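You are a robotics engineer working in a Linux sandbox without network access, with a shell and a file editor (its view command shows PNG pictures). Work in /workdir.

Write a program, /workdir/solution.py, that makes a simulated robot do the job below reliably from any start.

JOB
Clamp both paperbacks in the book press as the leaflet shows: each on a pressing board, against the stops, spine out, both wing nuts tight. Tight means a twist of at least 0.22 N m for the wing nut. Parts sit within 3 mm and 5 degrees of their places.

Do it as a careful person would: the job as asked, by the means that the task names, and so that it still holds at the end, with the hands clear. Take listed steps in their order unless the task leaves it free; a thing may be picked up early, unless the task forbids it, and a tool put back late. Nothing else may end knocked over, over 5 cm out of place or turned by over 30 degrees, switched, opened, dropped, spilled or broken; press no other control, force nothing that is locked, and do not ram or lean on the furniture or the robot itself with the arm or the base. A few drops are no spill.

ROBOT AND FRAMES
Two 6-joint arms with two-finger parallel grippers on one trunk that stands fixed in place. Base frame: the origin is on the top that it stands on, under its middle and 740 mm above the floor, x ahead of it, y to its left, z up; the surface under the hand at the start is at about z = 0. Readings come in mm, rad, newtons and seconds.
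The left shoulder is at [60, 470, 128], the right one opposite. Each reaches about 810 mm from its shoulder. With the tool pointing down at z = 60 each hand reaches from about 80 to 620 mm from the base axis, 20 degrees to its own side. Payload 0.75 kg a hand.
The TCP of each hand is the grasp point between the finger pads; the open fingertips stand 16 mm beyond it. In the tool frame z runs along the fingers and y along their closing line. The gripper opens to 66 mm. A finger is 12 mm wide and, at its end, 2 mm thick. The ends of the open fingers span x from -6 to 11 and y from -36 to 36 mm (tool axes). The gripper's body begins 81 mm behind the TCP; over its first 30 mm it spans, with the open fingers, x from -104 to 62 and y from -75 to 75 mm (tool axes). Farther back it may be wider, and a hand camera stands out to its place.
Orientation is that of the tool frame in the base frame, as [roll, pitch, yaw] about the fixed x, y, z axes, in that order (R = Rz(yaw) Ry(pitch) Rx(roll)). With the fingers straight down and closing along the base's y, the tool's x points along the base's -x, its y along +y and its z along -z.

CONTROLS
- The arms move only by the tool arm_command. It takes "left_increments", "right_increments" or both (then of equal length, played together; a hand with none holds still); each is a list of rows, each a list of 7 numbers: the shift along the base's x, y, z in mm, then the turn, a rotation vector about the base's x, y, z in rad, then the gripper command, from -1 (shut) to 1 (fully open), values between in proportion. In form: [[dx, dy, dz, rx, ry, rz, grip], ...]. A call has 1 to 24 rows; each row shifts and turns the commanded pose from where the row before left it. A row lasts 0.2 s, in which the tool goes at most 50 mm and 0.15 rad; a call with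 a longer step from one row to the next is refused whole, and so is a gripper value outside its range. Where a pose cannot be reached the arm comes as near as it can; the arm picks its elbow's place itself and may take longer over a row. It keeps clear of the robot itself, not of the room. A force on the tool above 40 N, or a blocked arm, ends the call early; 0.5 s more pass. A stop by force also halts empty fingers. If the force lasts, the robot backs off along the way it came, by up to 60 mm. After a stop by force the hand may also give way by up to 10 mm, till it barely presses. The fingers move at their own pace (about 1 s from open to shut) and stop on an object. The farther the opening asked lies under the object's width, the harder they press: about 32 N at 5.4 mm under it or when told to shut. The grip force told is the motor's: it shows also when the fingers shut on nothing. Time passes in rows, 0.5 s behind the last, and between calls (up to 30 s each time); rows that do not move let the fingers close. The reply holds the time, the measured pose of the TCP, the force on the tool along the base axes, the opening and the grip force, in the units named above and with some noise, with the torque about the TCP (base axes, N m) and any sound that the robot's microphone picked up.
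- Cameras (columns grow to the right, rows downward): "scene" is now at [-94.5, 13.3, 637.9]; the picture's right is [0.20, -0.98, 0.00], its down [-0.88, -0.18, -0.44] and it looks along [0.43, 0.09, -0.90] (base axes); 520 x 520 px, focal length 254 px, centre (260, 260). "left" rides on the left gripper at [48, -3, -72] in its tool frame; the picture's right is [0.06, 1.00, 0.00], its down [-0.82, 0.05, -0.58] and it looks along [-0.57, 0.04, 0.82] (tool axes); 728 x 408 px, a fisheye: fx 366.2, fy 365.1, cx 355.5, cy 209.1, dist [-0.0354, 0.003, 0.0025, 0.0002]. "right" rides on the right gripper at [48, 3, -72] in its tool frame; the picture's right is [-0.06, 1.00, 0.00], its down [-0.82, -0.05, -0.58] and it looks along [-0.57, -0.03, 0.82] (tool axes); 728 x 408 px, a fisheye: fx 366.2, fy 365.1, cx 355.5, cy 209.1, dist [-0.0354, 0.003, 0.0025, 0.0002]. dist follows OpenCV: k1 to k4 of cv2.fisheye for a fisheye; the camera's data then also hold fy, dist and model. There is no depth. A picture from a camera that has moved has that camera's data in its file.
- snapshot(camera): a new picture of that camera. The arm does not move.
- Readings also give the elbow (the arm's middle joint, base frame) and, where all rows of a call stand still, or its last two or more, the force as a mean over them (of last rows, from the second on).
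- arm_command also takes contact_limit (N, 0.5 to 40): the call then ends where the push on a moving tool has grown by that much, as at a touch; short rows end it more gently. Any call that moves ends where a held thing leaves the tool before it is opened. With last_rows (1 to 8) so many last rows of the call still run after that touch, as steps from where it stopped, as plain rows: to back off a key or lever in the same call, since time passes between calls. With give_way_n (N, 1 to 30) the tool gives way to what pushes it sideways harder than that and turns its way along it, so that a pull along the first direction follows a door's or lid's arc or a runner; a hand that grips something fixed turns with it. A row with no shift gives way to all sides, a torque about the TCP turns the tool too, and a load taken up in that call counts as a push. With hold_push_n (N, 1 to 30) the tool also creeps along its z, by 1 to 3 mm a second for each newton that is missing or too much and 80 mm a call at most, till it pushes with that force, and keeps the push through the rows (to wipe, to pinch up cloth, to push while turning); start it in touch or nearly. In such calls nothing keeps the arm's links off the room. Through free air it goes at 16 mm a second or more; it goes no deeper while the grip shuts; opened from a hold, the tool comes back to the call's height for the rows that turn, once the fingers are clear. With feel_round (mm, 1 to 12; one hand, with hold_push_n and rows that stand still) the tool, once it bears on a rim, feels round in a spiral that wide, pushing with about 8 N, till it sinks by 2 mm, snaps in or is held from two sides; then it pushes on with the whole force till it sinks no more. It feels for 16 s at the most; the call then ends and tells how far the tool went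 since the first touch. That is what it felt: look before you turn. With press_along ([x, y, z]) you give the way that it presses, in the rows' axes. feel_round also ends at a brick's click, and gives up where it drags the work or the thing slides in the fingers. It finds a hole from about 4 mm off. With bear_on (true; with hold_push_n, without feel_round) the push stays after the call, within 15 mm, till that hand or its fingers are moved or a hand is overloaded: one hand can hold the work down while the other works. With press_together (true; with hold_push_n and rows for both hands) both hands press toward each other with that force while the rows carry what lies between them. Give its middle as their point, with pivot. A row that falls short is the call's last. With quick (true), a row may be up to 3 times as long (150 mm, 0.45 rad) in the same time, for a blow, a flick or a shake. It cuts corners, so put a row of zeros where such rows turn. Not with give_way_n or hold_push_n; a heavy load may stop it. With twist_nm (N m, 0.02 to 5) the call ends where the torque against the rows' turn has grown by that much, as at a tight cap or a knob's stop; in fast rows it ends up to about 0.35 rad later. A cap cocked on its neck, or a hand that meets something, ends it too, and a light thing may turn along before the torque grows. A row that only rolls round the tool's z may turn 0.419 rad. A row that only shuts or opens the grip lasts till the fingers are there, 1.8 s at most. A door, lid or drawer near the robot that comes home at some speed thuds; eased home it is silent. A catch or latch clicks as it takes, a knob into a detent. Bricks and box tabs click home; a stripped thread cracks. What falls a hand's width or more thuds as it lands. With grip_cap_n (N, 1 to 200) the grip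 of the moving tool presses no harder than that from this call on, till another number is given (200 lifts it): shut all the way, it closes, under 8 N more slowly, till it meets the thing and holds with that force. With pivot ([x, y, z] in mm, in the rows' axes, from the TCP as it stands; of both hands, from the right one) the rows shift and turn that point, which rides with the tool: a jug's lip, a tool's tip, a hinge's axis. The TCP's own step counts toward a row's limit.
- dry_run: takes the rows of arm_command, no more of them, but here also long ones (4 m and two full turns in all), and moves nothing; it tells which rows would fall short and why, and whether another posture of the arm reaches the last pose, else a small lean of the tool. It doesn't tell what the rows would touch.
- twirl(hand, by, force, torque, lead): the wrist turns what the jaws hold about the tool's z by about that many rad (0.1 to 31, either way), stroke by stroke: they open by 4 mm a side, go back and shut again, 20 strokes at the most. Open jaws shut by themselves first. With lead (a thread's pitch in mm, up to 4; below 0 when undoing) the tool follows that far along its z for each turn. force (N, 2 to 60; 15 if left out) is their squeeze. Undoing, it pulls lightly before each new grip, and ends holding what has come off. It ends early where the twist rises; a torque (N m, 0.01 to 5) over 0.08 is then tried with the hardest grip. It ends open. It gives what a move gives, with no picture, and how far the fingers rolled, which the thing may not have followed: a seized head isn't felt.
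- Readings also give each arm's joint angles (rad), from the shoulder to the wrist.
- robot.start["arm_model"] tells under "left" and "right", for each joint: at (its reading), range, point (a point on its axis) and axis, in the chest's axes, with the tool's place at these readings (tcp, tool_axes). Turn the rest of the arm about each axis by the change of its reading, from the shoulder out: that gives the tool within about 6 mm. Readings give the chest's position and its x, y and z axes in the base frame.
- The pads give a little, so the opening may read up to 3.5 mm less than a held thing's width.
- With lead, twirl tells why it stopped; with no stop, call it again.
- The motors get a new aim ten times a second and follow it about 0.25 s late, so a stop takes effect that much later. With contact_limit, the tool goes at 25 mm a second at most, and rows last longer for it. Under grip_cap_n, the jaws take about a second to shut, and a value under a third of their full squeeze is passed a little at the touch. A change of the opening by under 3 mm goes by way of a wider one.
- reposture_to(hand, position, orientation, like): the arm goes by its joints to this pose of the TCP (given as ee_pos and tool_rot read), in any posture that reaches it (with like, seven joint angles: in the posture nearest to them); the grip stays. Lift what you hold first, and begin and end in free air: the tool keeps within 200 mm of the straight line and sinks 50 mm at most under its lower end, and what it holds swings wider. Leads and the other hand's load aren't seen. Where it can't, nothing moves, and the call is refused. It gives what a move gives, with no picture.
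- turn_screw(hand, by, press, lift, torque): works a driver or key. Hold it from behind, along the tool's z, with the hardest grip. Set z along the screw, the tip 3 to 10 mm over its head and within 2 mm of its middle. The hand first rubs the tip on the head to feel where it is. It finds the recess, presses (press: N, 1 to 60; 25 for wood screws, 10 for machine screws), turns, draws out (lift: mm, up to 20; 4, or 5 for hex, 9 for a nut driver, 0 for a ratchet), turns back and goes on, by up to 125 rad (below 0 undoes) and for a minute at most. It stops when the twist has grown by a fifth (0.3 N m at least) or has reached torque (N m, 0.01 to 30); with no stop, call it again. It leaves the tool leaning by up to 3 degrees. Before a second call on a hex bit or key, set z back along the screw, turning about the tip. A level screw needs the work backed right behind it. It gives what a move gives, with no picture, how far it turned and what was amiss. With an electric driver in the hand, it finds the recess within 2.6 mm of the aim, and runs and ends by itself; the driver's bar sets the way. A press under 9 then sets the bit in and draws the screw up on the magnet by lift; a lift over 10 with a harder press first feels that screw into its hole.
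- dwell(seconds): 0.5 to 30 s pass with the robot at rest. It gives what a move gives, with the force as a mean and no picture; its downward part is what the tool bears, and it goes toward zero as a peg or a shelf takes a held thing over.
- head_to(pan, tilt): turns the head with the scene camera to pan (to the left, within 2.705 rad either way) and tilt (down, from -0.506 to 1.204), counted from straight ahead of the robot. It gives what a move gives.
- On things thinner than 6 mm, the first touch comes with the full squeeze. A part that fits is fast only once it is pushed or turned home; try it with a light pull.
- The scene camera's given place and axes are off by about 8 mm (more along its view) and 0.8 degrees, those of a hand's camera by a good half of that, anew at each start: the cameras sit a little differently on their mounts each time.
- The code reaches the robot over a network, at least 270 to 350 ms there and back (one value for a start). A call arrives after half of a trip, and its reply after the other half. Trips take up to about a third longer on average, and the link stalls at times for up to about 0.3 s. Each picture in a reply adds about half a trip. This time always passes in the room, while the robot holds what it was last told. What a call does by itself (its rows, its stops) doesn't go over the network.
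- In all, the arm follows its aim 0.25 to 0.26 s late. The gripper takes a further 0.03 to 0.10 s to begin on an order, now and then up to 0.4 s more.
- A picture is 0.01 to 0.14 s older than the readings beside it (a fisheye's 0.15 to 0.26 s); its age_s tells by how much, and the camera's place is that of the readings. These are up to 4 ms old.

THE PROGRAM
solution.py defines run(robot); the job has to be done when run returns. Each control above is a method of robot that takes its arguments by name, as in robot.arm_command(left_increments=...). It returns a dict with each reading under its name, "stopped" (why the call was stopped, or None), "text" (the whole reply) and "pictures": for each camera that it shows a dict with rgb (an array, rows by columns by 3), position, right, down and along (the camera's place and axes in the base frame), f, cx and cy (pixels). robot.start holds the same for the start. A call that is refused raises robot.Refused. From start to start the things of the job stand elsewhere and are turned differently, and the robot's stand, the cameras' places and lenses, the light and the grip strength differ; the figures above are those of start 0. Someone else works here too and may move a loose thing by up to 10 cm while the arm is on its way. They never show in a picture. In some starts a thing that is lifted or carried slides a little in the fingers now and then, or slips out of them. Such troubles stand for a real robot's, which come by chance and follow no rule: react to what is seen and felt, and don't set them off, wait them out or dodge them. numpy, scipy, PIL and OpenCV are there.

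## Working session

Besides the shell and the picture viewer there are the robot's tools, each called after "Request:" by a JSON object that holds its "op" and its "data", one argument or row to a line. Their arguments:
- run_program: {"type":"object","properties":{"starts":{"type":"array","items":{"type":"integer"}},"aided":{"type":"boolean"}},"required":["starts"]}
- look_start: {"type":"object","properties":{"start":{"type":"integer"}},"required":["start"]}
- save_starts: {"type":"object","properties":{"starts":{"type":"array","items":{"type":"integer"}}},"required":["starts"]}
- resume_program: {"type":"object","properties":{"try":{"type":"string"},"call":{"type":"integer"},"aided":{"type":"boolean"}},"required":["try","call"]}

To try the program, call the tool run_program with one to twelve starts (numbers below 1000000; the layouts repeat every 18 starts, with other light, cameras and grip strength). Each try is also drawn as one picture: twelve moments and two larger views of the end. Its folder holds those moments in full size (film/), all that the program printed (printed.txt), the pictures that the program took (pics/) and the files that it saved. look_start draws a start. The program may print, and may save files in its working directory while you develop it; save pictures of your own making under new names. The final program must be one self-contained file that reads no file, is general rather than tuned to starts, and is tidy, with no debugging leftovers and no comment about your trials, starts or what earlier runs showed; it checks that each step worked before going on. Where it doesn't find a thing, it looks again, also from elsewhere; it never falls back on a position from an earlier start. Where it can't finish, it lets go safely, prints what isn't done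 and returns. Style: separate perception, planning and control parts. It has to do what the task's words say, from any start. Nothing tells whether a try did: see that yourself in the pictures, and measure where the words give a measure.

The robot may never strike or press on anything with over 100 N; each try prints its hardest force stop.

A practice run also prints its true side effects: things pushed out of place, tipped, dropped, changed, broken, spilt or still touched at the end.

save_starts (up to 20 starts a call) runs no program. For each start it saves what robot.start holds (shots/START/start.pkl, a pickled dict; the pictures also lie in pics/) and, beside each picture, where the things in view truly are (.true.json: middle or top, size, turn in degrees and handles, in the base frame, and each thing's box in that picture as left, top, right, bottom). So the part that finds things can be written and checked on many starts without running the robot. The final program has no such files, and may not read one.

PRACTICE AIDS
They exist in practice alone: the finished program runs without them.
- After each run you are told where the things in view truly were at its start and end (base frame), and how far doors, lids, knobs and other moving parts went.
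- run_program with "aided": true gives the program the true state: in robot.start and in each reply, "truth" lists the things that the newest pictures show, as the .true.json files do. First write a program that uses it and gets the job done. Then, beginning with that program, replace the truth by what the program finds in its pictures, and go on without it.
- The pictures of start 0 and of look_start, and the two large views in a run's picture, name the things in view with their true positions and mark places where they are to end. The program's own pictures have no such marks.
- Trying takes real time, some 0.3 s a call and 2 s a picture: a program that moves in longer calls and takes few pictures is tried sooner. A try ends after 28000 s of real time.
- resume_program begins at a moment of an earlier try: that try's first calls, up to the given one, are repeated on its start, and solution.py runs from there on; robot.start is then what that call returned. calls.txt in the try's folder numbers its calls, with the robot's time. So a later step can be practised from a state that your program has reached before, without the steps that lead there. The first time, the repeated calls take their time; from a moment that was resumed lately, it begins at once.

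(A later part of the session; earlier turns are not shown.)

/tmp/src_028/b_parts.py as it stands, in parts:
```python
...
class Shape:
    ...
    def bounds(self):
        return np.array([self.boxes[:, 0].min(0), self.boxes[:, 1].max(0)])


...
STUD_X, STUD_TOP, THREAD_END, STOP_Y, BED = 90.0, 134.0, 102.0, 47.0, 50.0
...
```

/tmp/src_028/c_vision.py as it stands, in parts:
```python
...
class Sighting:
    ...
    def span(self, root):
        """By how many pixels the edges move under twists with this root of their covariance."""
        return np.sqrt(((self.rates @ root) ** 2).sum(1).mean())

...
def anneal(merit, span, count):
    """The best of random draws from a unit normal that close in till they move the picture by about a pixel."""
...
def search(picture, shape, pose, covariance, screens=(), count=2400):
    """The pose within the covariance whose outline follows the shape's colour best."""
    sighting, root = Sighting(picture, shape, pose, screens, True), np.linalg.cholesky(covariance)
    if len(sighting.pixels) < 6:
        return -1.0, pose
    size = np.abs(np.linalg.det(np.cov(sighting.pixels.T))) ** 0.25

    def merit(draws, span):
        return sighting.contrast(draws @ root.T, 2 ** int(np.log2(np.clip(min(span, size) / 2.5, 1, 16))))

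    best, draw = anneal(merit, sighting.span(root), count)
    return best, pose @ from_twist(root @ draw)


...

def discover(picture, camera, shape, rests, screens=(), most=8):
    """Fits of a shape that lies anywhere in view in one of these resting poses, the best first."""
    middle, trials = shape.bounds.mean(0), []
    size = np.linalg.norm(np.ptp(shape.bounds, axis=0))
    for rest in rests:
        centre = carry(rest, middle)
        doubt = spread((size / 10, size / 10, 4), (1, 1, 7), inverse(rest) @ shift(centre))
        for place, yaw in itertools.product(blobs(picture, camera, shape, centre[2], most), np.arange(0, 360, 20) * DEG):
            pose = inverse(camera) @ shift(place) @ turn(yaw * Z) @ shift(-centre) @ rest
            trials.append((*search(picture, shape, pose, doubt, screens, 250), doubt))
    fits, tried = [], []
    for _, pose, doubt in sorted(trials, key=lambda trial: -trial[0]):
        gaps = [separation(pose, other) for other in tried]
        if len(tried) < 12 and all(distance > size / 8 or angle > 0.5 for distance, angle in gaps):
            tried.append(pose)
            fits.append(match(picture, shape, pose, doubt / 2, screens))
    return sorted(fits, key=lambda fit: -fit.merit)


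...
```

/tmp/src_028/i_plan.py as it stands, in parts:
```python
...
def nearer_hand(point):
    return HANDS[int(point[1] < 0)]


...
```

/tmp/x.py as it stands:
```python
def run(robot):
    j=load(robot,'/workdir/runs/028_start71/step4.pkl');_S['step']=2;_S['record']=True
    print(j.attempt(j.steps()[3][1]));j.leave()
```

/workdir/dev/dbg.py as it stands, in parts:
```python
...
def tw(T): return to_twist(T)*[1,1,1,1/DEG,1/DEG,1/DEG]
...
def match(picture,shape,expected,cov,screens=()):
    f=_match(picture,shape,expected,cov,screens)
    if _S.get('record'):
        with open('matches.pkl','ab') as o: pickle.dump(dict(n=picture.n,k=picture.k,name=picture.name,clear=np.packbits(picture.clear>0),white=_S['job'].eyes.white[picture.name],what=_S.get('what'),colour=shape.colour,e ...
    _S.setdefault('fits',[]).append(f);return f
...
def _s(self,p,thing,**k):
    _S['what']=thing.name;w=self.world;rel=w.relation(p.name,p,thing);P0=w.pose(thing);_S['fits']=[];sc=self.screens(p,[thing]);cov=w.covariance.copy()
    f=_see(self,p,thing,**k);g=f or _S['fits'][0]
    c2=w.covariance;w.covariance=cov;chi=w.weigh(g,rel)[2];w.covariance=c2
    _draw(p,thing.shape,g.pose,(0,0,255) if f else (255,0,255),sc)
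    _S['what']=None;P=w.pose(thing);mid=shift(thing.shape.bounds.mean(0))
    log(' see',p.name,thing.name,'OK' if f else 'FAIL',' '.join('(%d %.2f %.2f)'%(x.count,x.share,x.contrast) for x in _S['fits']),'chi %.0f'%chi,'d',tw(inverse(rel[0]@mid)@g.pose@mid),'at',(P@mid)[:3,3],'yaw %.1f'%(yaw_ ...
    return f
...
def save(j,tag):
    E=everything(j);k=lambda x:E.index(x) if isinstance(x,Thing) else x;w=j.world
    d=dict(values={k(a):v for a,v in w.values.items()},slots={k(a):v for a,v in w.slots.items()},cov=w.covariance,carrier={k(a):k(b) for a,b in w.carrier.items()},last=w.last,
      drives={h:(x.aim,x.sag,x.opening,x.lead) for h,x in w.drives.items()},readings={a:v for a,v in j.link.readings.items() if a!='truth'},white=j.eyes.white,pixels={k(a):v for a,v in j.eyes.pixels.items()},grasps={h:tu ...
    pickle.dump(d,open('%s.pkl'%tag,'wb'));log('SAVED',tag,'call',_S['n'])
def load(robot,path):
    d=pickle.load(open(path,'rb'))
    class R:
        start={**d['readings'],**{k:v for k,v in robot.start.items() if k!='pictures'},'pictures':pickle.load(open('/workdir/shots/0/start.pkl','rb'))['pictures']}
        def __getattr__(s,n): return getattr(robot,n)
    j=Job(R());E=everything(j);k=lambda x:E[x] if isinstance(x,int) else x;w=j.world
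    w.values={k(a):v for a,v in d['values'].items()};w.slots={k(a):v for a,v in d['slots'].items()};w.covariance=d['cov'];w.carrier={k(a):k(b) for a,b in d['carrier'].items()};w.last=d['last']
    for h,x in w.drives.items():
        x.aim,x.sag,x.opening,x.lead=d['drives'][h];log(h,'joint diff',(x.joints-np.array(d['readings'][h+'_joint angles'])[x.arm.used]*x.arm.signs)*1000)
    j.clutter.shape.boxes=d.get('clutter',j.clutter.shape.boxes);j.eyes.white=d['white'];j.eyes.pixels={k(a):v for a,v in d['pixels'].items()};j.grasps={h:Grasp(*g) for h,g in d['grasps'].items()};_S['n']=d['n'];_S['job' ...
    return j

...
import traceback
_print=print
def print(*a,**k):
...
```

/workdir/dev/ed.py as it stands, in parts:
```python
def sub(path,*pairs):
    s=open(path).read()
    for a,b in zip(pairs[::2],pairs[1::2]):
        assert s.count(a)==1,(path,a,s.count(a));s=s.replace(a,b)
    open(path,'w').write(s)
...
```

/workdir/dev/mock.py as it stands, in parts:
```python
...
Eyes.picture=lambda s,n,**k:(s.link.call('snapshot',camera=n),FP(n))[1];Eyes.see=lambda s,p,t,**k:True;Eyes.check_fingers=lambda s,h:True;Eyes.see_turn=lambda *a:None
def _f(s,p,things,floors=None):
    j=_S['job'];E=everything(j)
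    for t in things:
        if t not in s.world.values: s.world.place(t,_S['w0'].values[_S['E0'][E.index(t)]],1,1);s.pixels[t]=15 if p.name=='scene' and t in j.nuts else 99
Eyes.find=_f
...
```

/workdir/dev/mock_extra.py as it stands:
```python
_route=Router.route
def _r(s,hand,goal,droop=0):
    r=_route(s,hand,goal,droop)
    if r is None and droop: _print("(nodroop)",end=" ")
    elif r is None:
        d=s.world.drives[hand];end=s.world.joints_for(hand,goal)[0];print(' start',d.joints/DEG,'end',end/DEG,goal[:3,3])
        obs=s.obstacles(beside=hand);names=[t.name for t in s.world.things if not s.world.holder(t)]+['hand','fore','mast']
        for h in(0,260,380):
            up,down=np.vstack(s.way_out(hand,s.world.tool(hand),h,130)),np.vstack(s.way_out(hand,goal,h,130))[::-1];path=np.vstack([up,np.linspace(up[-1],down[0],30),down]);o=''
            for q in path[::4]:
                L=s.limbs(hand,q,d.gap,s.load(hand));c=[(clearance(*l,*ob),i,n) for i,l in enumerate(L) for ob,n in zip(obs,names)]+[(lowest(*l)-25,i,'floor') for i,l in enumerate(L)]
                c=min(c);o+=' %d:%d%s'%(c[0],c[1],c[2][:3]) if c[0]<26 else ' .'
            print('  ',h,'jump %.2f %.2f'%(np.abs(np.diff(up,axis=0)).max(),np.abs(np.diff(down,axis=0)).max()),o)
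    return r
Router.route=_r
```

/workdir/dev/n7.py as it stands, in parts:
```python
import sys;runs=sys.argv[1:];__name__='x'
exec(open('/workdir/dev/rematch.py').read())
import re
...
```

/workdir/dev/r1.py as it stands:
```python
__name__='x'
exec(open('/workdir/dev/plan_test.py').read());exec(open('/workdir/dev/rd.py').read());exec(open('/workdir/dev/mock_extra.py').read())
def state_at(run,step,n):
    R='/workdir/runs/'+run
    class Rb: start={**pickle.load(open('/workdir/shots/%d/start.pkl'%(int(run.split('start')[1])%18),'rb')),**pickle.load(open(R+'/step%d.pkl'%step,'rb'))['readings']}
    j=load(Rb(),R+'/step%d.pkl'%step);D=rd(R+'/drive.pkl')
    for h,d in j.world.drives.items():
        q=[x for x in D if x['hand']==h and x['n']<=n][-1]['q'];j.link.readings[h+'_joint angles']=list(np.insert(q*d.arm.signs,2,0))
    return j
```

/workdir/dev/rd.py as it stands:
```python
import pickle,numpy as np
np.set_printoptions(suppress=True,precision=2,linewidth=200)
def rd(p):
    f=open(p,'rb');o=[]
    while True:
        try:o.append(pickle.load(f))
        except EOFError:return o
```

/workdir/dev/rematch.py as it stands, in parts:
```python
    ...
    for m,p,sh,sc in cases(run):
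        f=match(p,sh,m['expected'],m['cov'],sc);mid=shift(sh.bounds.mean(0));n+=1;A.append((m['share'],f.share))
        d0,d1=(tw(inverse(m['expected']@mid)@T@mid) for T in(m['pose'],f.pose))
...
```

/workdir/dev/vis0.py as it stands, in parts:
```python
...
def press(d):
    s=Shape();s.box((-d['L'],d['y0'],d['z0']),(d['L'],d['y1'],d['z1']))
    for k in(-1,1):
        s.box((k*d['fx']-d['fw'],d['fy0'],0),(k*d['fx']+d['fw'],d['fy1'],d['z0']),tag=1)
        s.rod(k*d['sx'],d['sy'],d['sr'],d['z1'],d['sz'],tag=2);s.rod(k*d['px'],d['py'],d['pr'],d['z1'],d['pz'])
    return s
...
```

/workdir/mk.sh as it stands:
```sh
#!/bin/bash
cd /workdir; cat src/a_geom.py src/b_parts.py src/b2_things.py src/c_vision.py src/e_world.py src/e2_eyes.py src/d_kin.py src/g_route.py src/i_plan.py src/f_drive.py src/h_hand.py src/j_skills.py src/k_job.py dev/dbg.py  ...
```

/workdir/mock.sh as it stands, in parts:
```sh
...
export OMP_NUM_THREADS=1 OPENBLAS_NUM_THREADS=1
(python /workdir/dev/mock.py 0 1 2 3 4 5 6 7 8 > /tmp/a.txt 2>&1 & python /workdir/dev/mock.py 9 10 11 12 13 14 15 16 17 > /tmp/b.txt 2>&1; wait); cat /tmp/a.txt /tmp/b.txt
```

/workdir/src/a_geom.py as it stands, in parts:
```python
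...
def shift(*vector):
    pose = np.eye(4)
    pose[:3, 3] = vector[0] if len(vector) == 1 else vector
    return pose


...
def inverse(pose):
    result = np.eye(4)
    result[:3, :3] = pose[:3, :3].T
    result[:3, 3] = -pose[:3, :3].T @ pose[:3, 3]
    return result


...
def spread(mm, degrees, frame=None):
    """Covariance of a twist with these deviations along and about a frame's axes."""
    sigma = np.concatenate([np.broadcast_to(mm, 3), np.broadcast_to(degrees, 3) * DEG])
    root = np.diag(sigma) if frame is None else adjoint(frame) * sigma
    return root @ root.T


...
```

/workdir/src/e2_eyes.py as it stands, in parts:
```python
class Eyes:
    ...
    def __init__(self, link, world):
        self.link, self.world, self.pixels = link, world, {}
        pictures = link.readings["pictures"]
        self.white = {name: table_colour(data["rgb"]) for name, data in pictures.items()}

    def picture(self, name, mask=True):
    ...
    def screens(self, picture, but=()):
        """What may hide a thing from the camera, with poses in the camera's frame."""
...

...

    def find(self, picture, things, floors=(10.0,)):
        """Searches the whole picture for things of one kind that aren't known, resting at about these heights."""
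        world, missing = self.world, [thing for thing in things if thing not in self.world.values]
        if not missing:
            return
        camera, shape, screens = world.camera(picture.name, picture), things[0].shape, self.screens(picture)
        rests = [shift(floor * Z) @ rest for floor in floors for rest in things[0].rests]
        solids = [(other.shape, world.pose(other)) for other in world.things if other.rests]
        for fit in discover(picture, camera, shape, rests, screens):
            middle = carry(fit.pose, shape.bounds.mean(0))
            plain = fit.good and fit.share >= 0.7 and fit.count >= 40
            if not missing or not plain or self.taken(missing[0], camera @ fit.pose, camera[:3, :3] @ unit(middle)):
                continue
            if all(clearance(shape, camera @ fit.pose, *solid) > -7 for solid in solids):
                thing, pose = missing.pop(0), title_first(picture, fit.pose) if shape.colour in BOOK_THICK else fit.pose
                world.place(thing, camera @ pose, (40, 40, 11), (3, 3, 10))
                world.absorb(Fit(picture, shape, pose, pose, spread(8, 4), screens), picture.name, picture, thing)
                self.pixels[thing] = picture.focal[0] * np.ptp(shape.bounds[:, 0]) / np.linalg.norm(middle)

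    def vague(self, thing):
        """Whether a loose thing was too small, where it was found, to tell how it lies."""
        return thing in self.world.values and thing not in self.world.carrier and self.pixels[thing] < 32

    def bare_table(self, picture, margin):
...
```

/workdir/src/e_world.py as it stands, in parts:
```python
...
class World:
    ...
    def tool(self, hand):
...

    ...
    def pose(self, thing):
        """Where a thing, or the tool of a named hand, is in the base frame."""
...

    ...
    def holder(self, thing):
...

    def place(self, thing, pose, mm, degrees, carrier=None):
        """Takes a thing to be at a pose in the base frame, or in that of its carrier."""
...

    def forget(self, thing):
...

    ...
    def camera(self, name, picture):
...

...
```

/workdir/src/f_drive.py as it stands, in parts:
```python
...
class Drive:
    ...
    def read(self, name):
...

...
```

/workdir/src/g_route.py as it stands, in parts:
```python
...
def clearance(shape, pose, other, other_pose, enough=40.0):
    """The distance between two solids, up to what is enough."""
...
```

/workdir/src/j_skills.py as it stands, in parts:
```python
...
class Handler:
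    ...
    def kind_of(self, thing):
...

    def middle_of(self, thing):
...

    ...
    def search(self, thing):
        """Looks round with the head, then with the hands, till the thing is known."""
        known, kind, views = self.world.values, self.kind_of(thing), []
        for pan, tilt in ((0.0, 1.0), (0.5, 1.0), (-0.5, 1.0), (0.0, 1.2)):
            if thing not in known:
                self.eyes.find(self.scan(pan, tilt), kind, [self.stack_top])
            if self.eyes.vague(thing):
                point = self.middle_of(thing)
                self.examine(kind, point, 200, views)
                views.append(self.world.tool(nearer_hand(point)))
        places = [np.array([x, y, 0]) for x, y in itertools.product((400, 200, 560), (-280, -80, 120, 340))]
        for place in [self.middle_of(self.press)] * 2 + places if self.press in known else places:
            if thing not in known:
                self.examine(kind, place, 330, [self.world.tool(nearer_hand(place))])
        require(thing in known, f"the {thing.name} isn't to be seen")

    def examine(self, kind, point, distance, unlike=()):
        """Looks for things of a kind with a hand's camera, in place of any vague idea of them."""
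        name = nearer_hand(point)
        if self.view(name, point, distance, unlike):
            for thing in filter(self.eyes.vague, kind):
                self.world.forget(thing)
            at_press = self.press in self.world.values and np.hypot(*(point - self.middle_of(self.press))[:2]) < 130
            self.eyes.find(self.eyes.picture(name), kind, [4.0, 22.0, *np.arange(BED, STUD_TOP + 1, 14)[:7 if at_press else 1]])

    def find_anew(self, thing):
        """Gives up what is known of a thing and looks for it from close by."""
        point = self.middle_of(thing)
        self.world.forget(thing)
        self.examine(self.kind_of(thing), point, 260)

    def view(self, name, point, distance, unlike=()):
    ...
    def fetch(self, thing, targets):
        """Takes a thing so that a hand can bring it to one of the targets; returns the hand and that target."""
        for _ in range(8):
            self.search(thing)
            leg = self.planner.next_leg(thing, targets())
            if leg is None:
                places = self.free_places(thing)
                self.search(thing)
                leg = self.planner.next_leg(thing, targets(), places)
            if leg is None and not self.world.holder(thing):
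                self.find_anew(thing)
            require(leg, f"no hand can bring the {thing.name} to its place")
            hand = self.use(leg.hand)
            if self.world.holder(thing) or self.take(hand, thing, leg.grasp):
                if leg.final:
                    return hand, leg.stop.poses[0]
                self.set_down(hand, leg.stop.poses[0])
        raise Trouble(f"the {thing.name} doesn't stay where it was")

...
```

View /tmp/m.jpg

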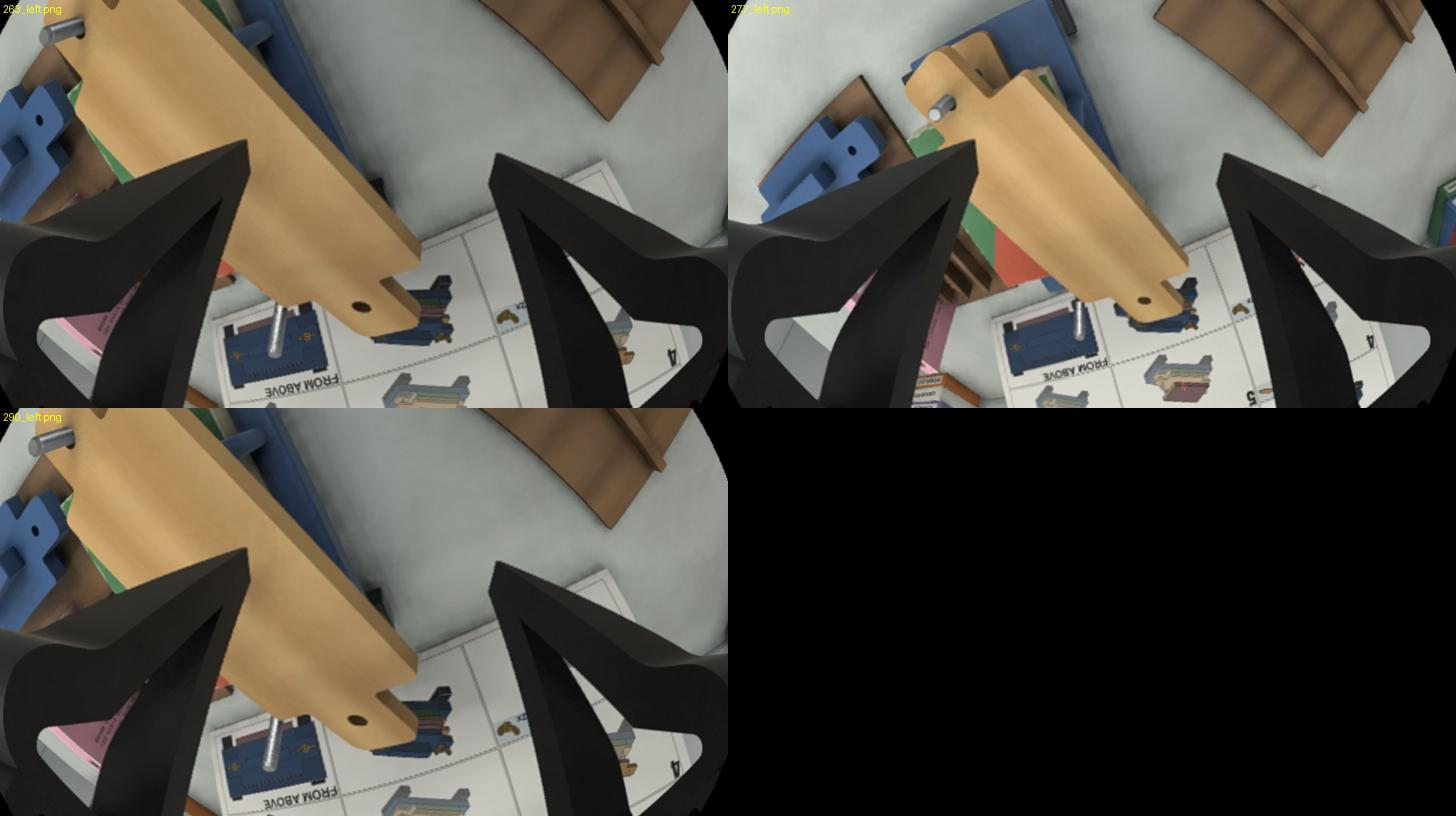

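```bash
cd /workdir && cat > /tmp/d1.py <<'E'
__name__='x'
exec(open('/workdir/dev/rematch.py').read())
M=rd('/workdir/runs/029_start71/matches.pkl')
exec(open('/workdir/dev/r1.py').read().replace("__name__='x'",""))
for n in (224,237):
  j=state_at('029_start71',3,n)
  cam=j.world.tool('left')@j.world.values['left','mount']
  for m in M:
    if m['n']==n and m['what'] is None:
        P=cam@m['pose'];E=cam@m['expected']
        _print(n,m['count'],'%.2f %.2f'%(m['share'],m['contrast']),tw(E),tw(P),'%.1f'%clearance(j.boards[0].shape,P,j.press.shape,j.world.pose(j.press)))
E
python /tmp/d1.py 2>&1 | tail -26 | cut -c1-170
```

```text
Traceback (most recent call last):
  File "/tmp/d1.py", line 6, in <module>
    j=state_at('029_start71',3,n)
  File "<string>", line 8, in state_at
IndexError: list index out of range
```

```bash
cd /workdir && sed -i "s/q=\[x for x in D if x\['hand'\]==h and x\['n'\]<=n\]\[-1\]\['q'\];/q=([dict(q=d.joints)]+[x for x in D if x['hand']==h and x['n']<=n])[-1]['q'];/" dev/r1.py; python /tmp/d1.py 2>&1 | tail -26 | cut -c1-170
```

```text
Traceback (most recent call last):
  File "/tmp/d1.py", line 11, in <module>
    _print(n,m['count'],'%.2f %.2f'%(m['share'],m['contrast']),tw(E),tw(P),'%.1f'%clearance(j.boards[0].shape,P,j.press.shape,j.world.pose(j.press)))
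    ~~~~~~^^^^^^^^^^^^^^^^^^^^^^^^^^^^^^^^^^^^^^^^^^^^^^^^^^^^^^^^^^^^^^^^^^^^^^^^^^^^^^^^^^^^^^^^^^^^^^^^^^^^^^^^^^^^^^^^^^^^^^^^^^^^^^^^^^^^^^^^^^^
  File "<string>", line 2371, in print
  File "<string>", line 2371, in print
  File "<string>", line 2371, in print
  [Previous line repeated 996 more times]
RecursionError: maximum recursion depth exceeded
```

```bash
cd /workdir && sed -i 's/^_print=print$/import builtins;_print=builtins.print/' dev/dbg.py && ./mk.sh && python /tmp/d1.py 2>&1 | tail -26 | cut -c1-170
```

```text
224 16 0.50 0.47 [467.5   -6.85  -5.79   0.02   0.24  -7.77] [466.38 -18.74  -5.41  -0.11   0.22  -4.42] -4.8
224 23 0.39 0.03 [502.21   8.65   3.14  -1.27   0.65   9.3 ] [500.44  17.52   2.86  -1.27   0.69  11.32] -10.8
224 26 0.38 0.02 [ 488.78    7.7     7.04   -2.74   -1.75 -170.41] [ 487.1    16.33    6.9    -2.75   -1.67 -168.87] -9.8
224 24 0.42 0.42 [458.54  -0.95   4.55   2.62   0.97 172.58] [458.25  -8.57   5.03   2.66   1.1  175.57] -9.5
224 22 0.45 0.28 [244.16   4.86   2.37  -1.19   1.14 115.59] [244.68  -6.32   2.83  -1.29   1.13 111.36] -11.8
224 65 0.34 0.33 [ 444.88   11.05   29.49    0.81   -1.78 -163.46] [ 448.18   11.31   27.06    0.65   -1.62 -166.18] -12.1
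224 65 0.35 0.32 [450.58   8.63  24.38  -0.36  -0.42  16.48] [448.95  11.18  26.2   -0.71  -0.61  13.73] -12.3
224 24 0.50 0.29 [263.02  11.99   9.97   0.31   1.25 -74.79] [254.12  -1.38  10.55   0.34   1.25 -74.18] -10.8
224 143 0.33 0.30 [ 400.18   24.6    65.35    1.63    1.33 -168.58] [ 398.06   27.28   70.29    2.29    1.08 -167.87] -3.7
224 116 0.40 0.11 [425.64  21.27  40.01  -0.23   0.09  11.53] [433.84  18.07  39.05  -0.     0.29  11.42] -8.5
224 60 0.25 0.28 [ 295.89  -12.31   -0.22    0.52    2.4  -123.25] [ 295.24  -13.32   -0.27    0.48    2.45 -123.51] -11.4
224 64 0.17 0.02 [294.25  -7.83   1.72   0.14  -0.87  58.79] [288.65  -7.04   1.58   0.14  -0.9   61.26] -11.8
237 18 0.06 0.33 [427.11  -8.28   0.28  -0.41  -2.03 169.69] [427.02  -8.77   0.3   -0.41  -2.03 169.62] -10.8
237 14 0.21 0.32 [434.55  -7.84  -3.12  -0.54   1.34 -12.5 ] [434.07 -10.05  -3.08  -0.53   1.35 -11.66] -6.7
237 53 0.45 0.10 [465.04  39.49  18.19  -1.18  -0.87  -1.57] [471.24  25.51  18.35  -1.39  -0.66  10.07] -5.6
237 35 0.20 0.14 [442.29  -1.71   3.97   0.81   0.85  36.28] [469.44   0.1    3.8    0.87   0.91  39.64] -9.9
237 28 0.36 0.45 [400.44  -3.15  23.2   -1.14  -2.5  175.33] [406.35  -2.5   23.31  -1.15  -2.54 172.99] -11.4
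237 214 0.38 0.43 [ 393.76   29.86   80.43    0.12    2.15 -168.57] [ 390.68   29.44   82.94    0.33    2.52 -170.06] -1.9
237 30 0.37 0.43 [404.71  -2.97  23.53   1.41   1.35  -5.06] [410.5   -3.27  23.36   1.4    1.34  -7.6 ] -12.2
237 196 0.40 0.33 [398.07  28.61  75.41   0.99   0.02  10.2 ] [399.54  26.65  75.89   0.85  -0.07  10.35] -1.2
237 40 0.17 0.12 [ 437.92   -4.37    6.7     0.2     1.54 -141.76] [ 427.38   -7.48    6.36    0.18    1.46 -142.26] -8.2
237 143 0.34 0.20 [ 422.6    27.12   52.64    0.3    -1.52 -169.19] [ 432.72   25.38   52.84    0.51   -1.4  -168.12] -0.3
237 200 0.39 0.32 [360.47  21.92  78.63   0.33   0.5   11.58] [399.37  26.98  76.33   0.53   0.17  10.15] -0.8
237 142 0.37 0.19 [421.6   27.74  54.8    0.13   0.5   10.55] [424.97  27.78  58.57  -0.55  -0.29  11.73] -3.8
```

```bash
cd /workdir && cat > /tmp/e3.py <<'E'
exec(open('/workdir/dev/ed.py').read())
sub('src/c_vision.py',
'''    best, draw = anneal(merit, sighting.span(root), count)
    return best, pose''','''    best, draw = anneal(merit, sighting.span(root), count)
    return best * min(len(sighting.pixels) / 60, 1), pose''',
'''def discover(picture, camera, shape, rests, screens=(), most=8):
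    """Fits of a shape that lies anywhere in view in one of these resting poses, the best first."""''',
'''def discover(picture, camera, shape, rests, screens=(), askew=1.0, most=8):
    """Fits of a shape that lies anywhere in view, about so many degrees off one of these resting poses, the best first."""''',
'''doubt = spread((size / 10, size / 10, 4), (1, 1, 7), inverse(rest) @ shift(centre))''',
'''doubt = spread((size / 10, size / 10, 3 + askew), (askew, askew, 7), inverse(rest) @ shift(centre))''')
sub('src/e2_eyes.py',
'''    def find(self, picture, things, floors=(10.0,)):''','''    def find(self, picture, things, floors=(10.0,), askew=1.0):''',
'''discover(picture, camera, shape, rests, screens):''','''discover(picture, camera, shape, rests, screens, askew):''')
E
python /tmp/e3.py; ./mk.sh; cat > /tmp/d2.py <<'E'
__name__='x'
exec(open('/workdir/dev/rematch.py').read())
exec(open('/workdir/dev/r1.py').read().replace("__name__='x'",""))
def pic(j,f,name):
    d=json.load(open(f[:-4]+'.json'));d=d.get('camera',d) if isinstance(d.get('camera'),dict) else d;d['rgb']=np.array(Image.open(f).convert('RGB'))
    j.link.call=lambda *a,**k:dict(pictures={name:d});_S['n']=0
    return j.eyes.picture(name)
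for n,f,name in ((224,'263_left','left'),(237,'277_left','left'),(218,'257_scene','scene')):
  for askew in (1,6):
    j=state_at('029_start71',3,n);_S['job']=j;p=pic(j,'/workdir/runs/029_start71/pics/%s.png'%f,name);t=time.time()
    cam=j.world.camera(name,p)
    F=discover(p,cam,j.boards[1].shape,[shift(h*Z) for h in [4,22,*range(50,135,14)]],j.eyes.screens(p),askew)
    _print(n,askew,'%.1fs'%(time.time()-t),*['| %d %.2f %.2f %s'%(x.count,x.share,x.contrast,tw(cam@x.pose).round()) for x in F[:2]])
E
python /tmp/d2.py 2>&1 | tail -26 | cut -c1-200
```

```text
224 1 10.2s | 38 0.50 0.45 [339. -30.  27.  -0.   0.  10.] | 41 0.61 0.30 [ 470.   37.   49.    2.    1. -169.]
224 6 10.4s | 20 0.80 0.74 [ 510.   35.   32.    0.  -18. -169.] | 21 0.76 0.74 [510.  38.  37.  -8.  -1.  11.]
237 1 10.4s | 136 0.43 0.40 [361.  28. 100.  -1.  -1.  11.] | 68 0.43 0.40 [393.  27.  71.   0.  -2.   8.]
237 6 11.3s | 122 0.93 0.71 [360.  34. 107.  15.  -1.  13.] | 122 0.93 0.72 [ 360.   34.  107.    1.   21. -166.]
218 1 13.2s | 136 0.96 0.88 [420.  39.  52.   1.  -1.  12.] | 108 0.94 0.80 [ 421.   39.   51.    2.    1. -169.]
218 6 12.8s | 133 0.97 0.89 [407.  38.  65.   5.  -0.  12.] | 216 0.94 0.89 [378.  34.  83.  10.  -6.  13.]
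```

```bash
cd /workdir && cat > /tmp/e4.py <<'E'
exec(open('/workdir/dev/ed.py').read())
sub('src/e2_eyes.py',
'''self.link, self.world, self.pixels = link, world, {}''','''self.link, self.world, self.doubtful = link, world, {}''',
'''            if all(clearance(shape, camera @ fit.pose, *solid) > -7 for solid in solids):
''','''            room = min((clearance(shape, camera @ fit.pose, *solid) for solid in solids), default=np.inf)
            if room > -7:
''',
'''                self.pixels[thing] = picture.focal[0] * np.ptp(shape.bounds[:, 0]) / np.linalg.norm(middle)
''','''                pixels = picture.focal[0] * np.ptp(shape.bounds[:, 0]) / np.linalg.norm(middle)
                self.doubtful[thing] = pixels < 32 or (picture.name == "scene" and room < 5)
''',
'''        """Whether a loose thing was too small, where it was found, to tell how it lies."""
        return thing in self.world.values and thing not in self.world.carrier and self.pixels[thing] < 32
''','''        """Whether a loose thing was too small or too close to others, where it was found, to tell how it lies."""
        return thing in self.world.values and thing not in self.world.carrier and self.doubtful[thing]
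''')
sub('src/j_skills.py',
'''                point = self.middle_of(thing)
                self.examine(kind, point, 200, views)
                views.append(self.world.tool(nearer_hand(point)))
''','''                views.append(self.look_closer(thing, views))
''',
'''            at_press = self.press in self.world.values and np.hypot(*(point - self.middle_of(self.press))[:2]) < 130
            self.eyes.find(self.eyes.picture(name), kind, [4.0, 22.0, *np.arange(BED, STUD_TOP + 1, 14)[:7 if at_press else 1]])
''','''            picture = self.eyes.picture(name)
            self.eyes.find(picture, kind, [4.0, 22.0, BED, self.stack_top])
            if self.press in self.world.values and np.hypot(*(point - self.middle_of(self.press))[:2]) < 150:
                self.eyes.find(picture, kind, np.arange(BED, STUD_TOP + 1, 14), askew=6.0)
''',
'''    def find_anew(self, thing):
        """Gives up what is known of a thing and looks for it from close by."""
        point = self.middle_of(thing)
        self.world.forget(thing)
        self.examine(self.kind_of(thing), point, 260)
''','''    def look_closer(self, thing, unlike=()):
        """Finds a loose thing anew with a hand's camera; returns the tool's pose."""
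        point, self.eyes.doubtful[thing] = self.middle_of(thing), True
        self.examine(self.kind_of(thing), point, 170 + 0.75 * np.ptp(thing.shape.bounds[:, 0]), unlike)
        return self.world.tool(nearer_hand(point))
''',
'''            if leg is None and not self.world.holder(thing):
                self.find_anew(thing)
''','''            if leg is None and not self.world.holder(thing):
                self.world.place(thing, self.world.pose(thing), 10, 5)
                self.look_closer(thing)
''')
sub('dev/dbg.py','pixels={k(a):v for a,v in j.eyes.pixels.items()}','doubtful={k(a):v for a,v in j.eyes.doubtful.items()}',
"j.eyes.pixels={k(a):v for a,v in d['pixels'].items()}","j.eyes.doubtful={k(a):v for a,v in d['doubtful'].items()} if 'doubtful' in d else {k(a):v<32 for a,v in d['pixels'].items()}")
sub('dev/mock.py',"def _f(s,p,things,floors=None):","def _f(s,p,things,floors=None,askew=1):","s.pixels[t]=15 if p.name=='scene' and t in j.nuts else 99","s.doubtful[t]=p.name=='scene' and t in j.nuts")
E
python /tmp/e4.py; ./mk.sh /tmp/x.py; grep -n "pixels\[" dev/*.py | cut -c1-120
```

```text
dev/dbg.py:24:    for x in s.pixels[s.clear]: cv2.circle(p.over,tuple((x*8).round().astype(int)),6,col,-1,cv2.LINE_AA,3)
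dev/v1.py:13:        for x in s.pixels[s.clear]: cv2.circle(im,tuple((((x+.5)*sc-.5)*8).round().astype(int)),5,(0,0,255)
```

Request:
{"op": "resume_program", "data": {
  "try": "028_start71",
  "call": 216
}}

```text
start 71: the program ran to its end; ended at 740 s after 50 calls; force stops 0; side effects: none; picture: runs/030_start71/film.png
truly, at the start (base frame, mm): press base middle [361.0, 16.0, 67.0], turned -10.0 degrees; pressing board middle [277.0, 266.0, 27.0], turned -57.0 degrees; green paperback middle [410.0, -135.0, 61.0], turned -90.0 degrees; pressing board middle [376.0, 330.0, 27.0], turned -57.0 degrees; pink paperback middle [410.0, -190.0, 61.0], turned -90.0 degrees; press platen middle [267.0, -220.0, 43.0], turned -90.0 degrees; wing nut middle [370.0, -280.0, 20.0], turned -90.0 degrees; wing nut middle [484.0, -269.0, 20.0], turned -136.0 degrees; press parts holder middle [355.0, -220.0, 15.0], turned -90.0 degrees; book press leaflet middle [621.0, 43.0, 133.0], turned -88.0 degrees; board rest middle [326.0, 298.0, 11.0], turned -57.0 degrees
truly, at the end (base frame, mm): press base middle [364.0, 6.0, 67.0], turned -4.0 degrees; pressing board middle [364.0, 5.0, 84.0], turned -5.0 degrees; green paperback middle [361.0, 0.0, 69.0], turned -91.0 degrees; pressing board middle [364.0, 6.0, 55.0], turned -4.0 degrees; pink paperback middle [410.0, -190.0, 61.0], turned -90.0 degrees; press platen middle [267.0, -220.0, 43.0], turned -90.0 degrees; wing nut middle [370.0, -280.0, 20.0], turned -90.0 degrees; wing nut middle [484.0, -269.0, 20.0], turned -136.0 degrees; board rest middle [326.0, 298.0, 11.0], turned -57.0 degrees; press parts holder middle [355.0, -220.0, 15.0], turned -90.0 degrees; book pocket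 packet middle [660.0, -505.0, 85.0], turned -88.0 degrees
True
```

```bash
cd /workdir && ./mk.sh && OMP_NUM_THREADS=1 timeout 200 python dev/mock.py 17 | cut -c1-200
```

```text
pr:L[0] gr:R[3] pr:L[0] pi:R[3] pl:R[3] pl:L[5] wi:R[4] l lean 0 wi:R[2] l lean 20 Both paperbacks are clamped.
start 17 calls 549 rows 3855 53s
```

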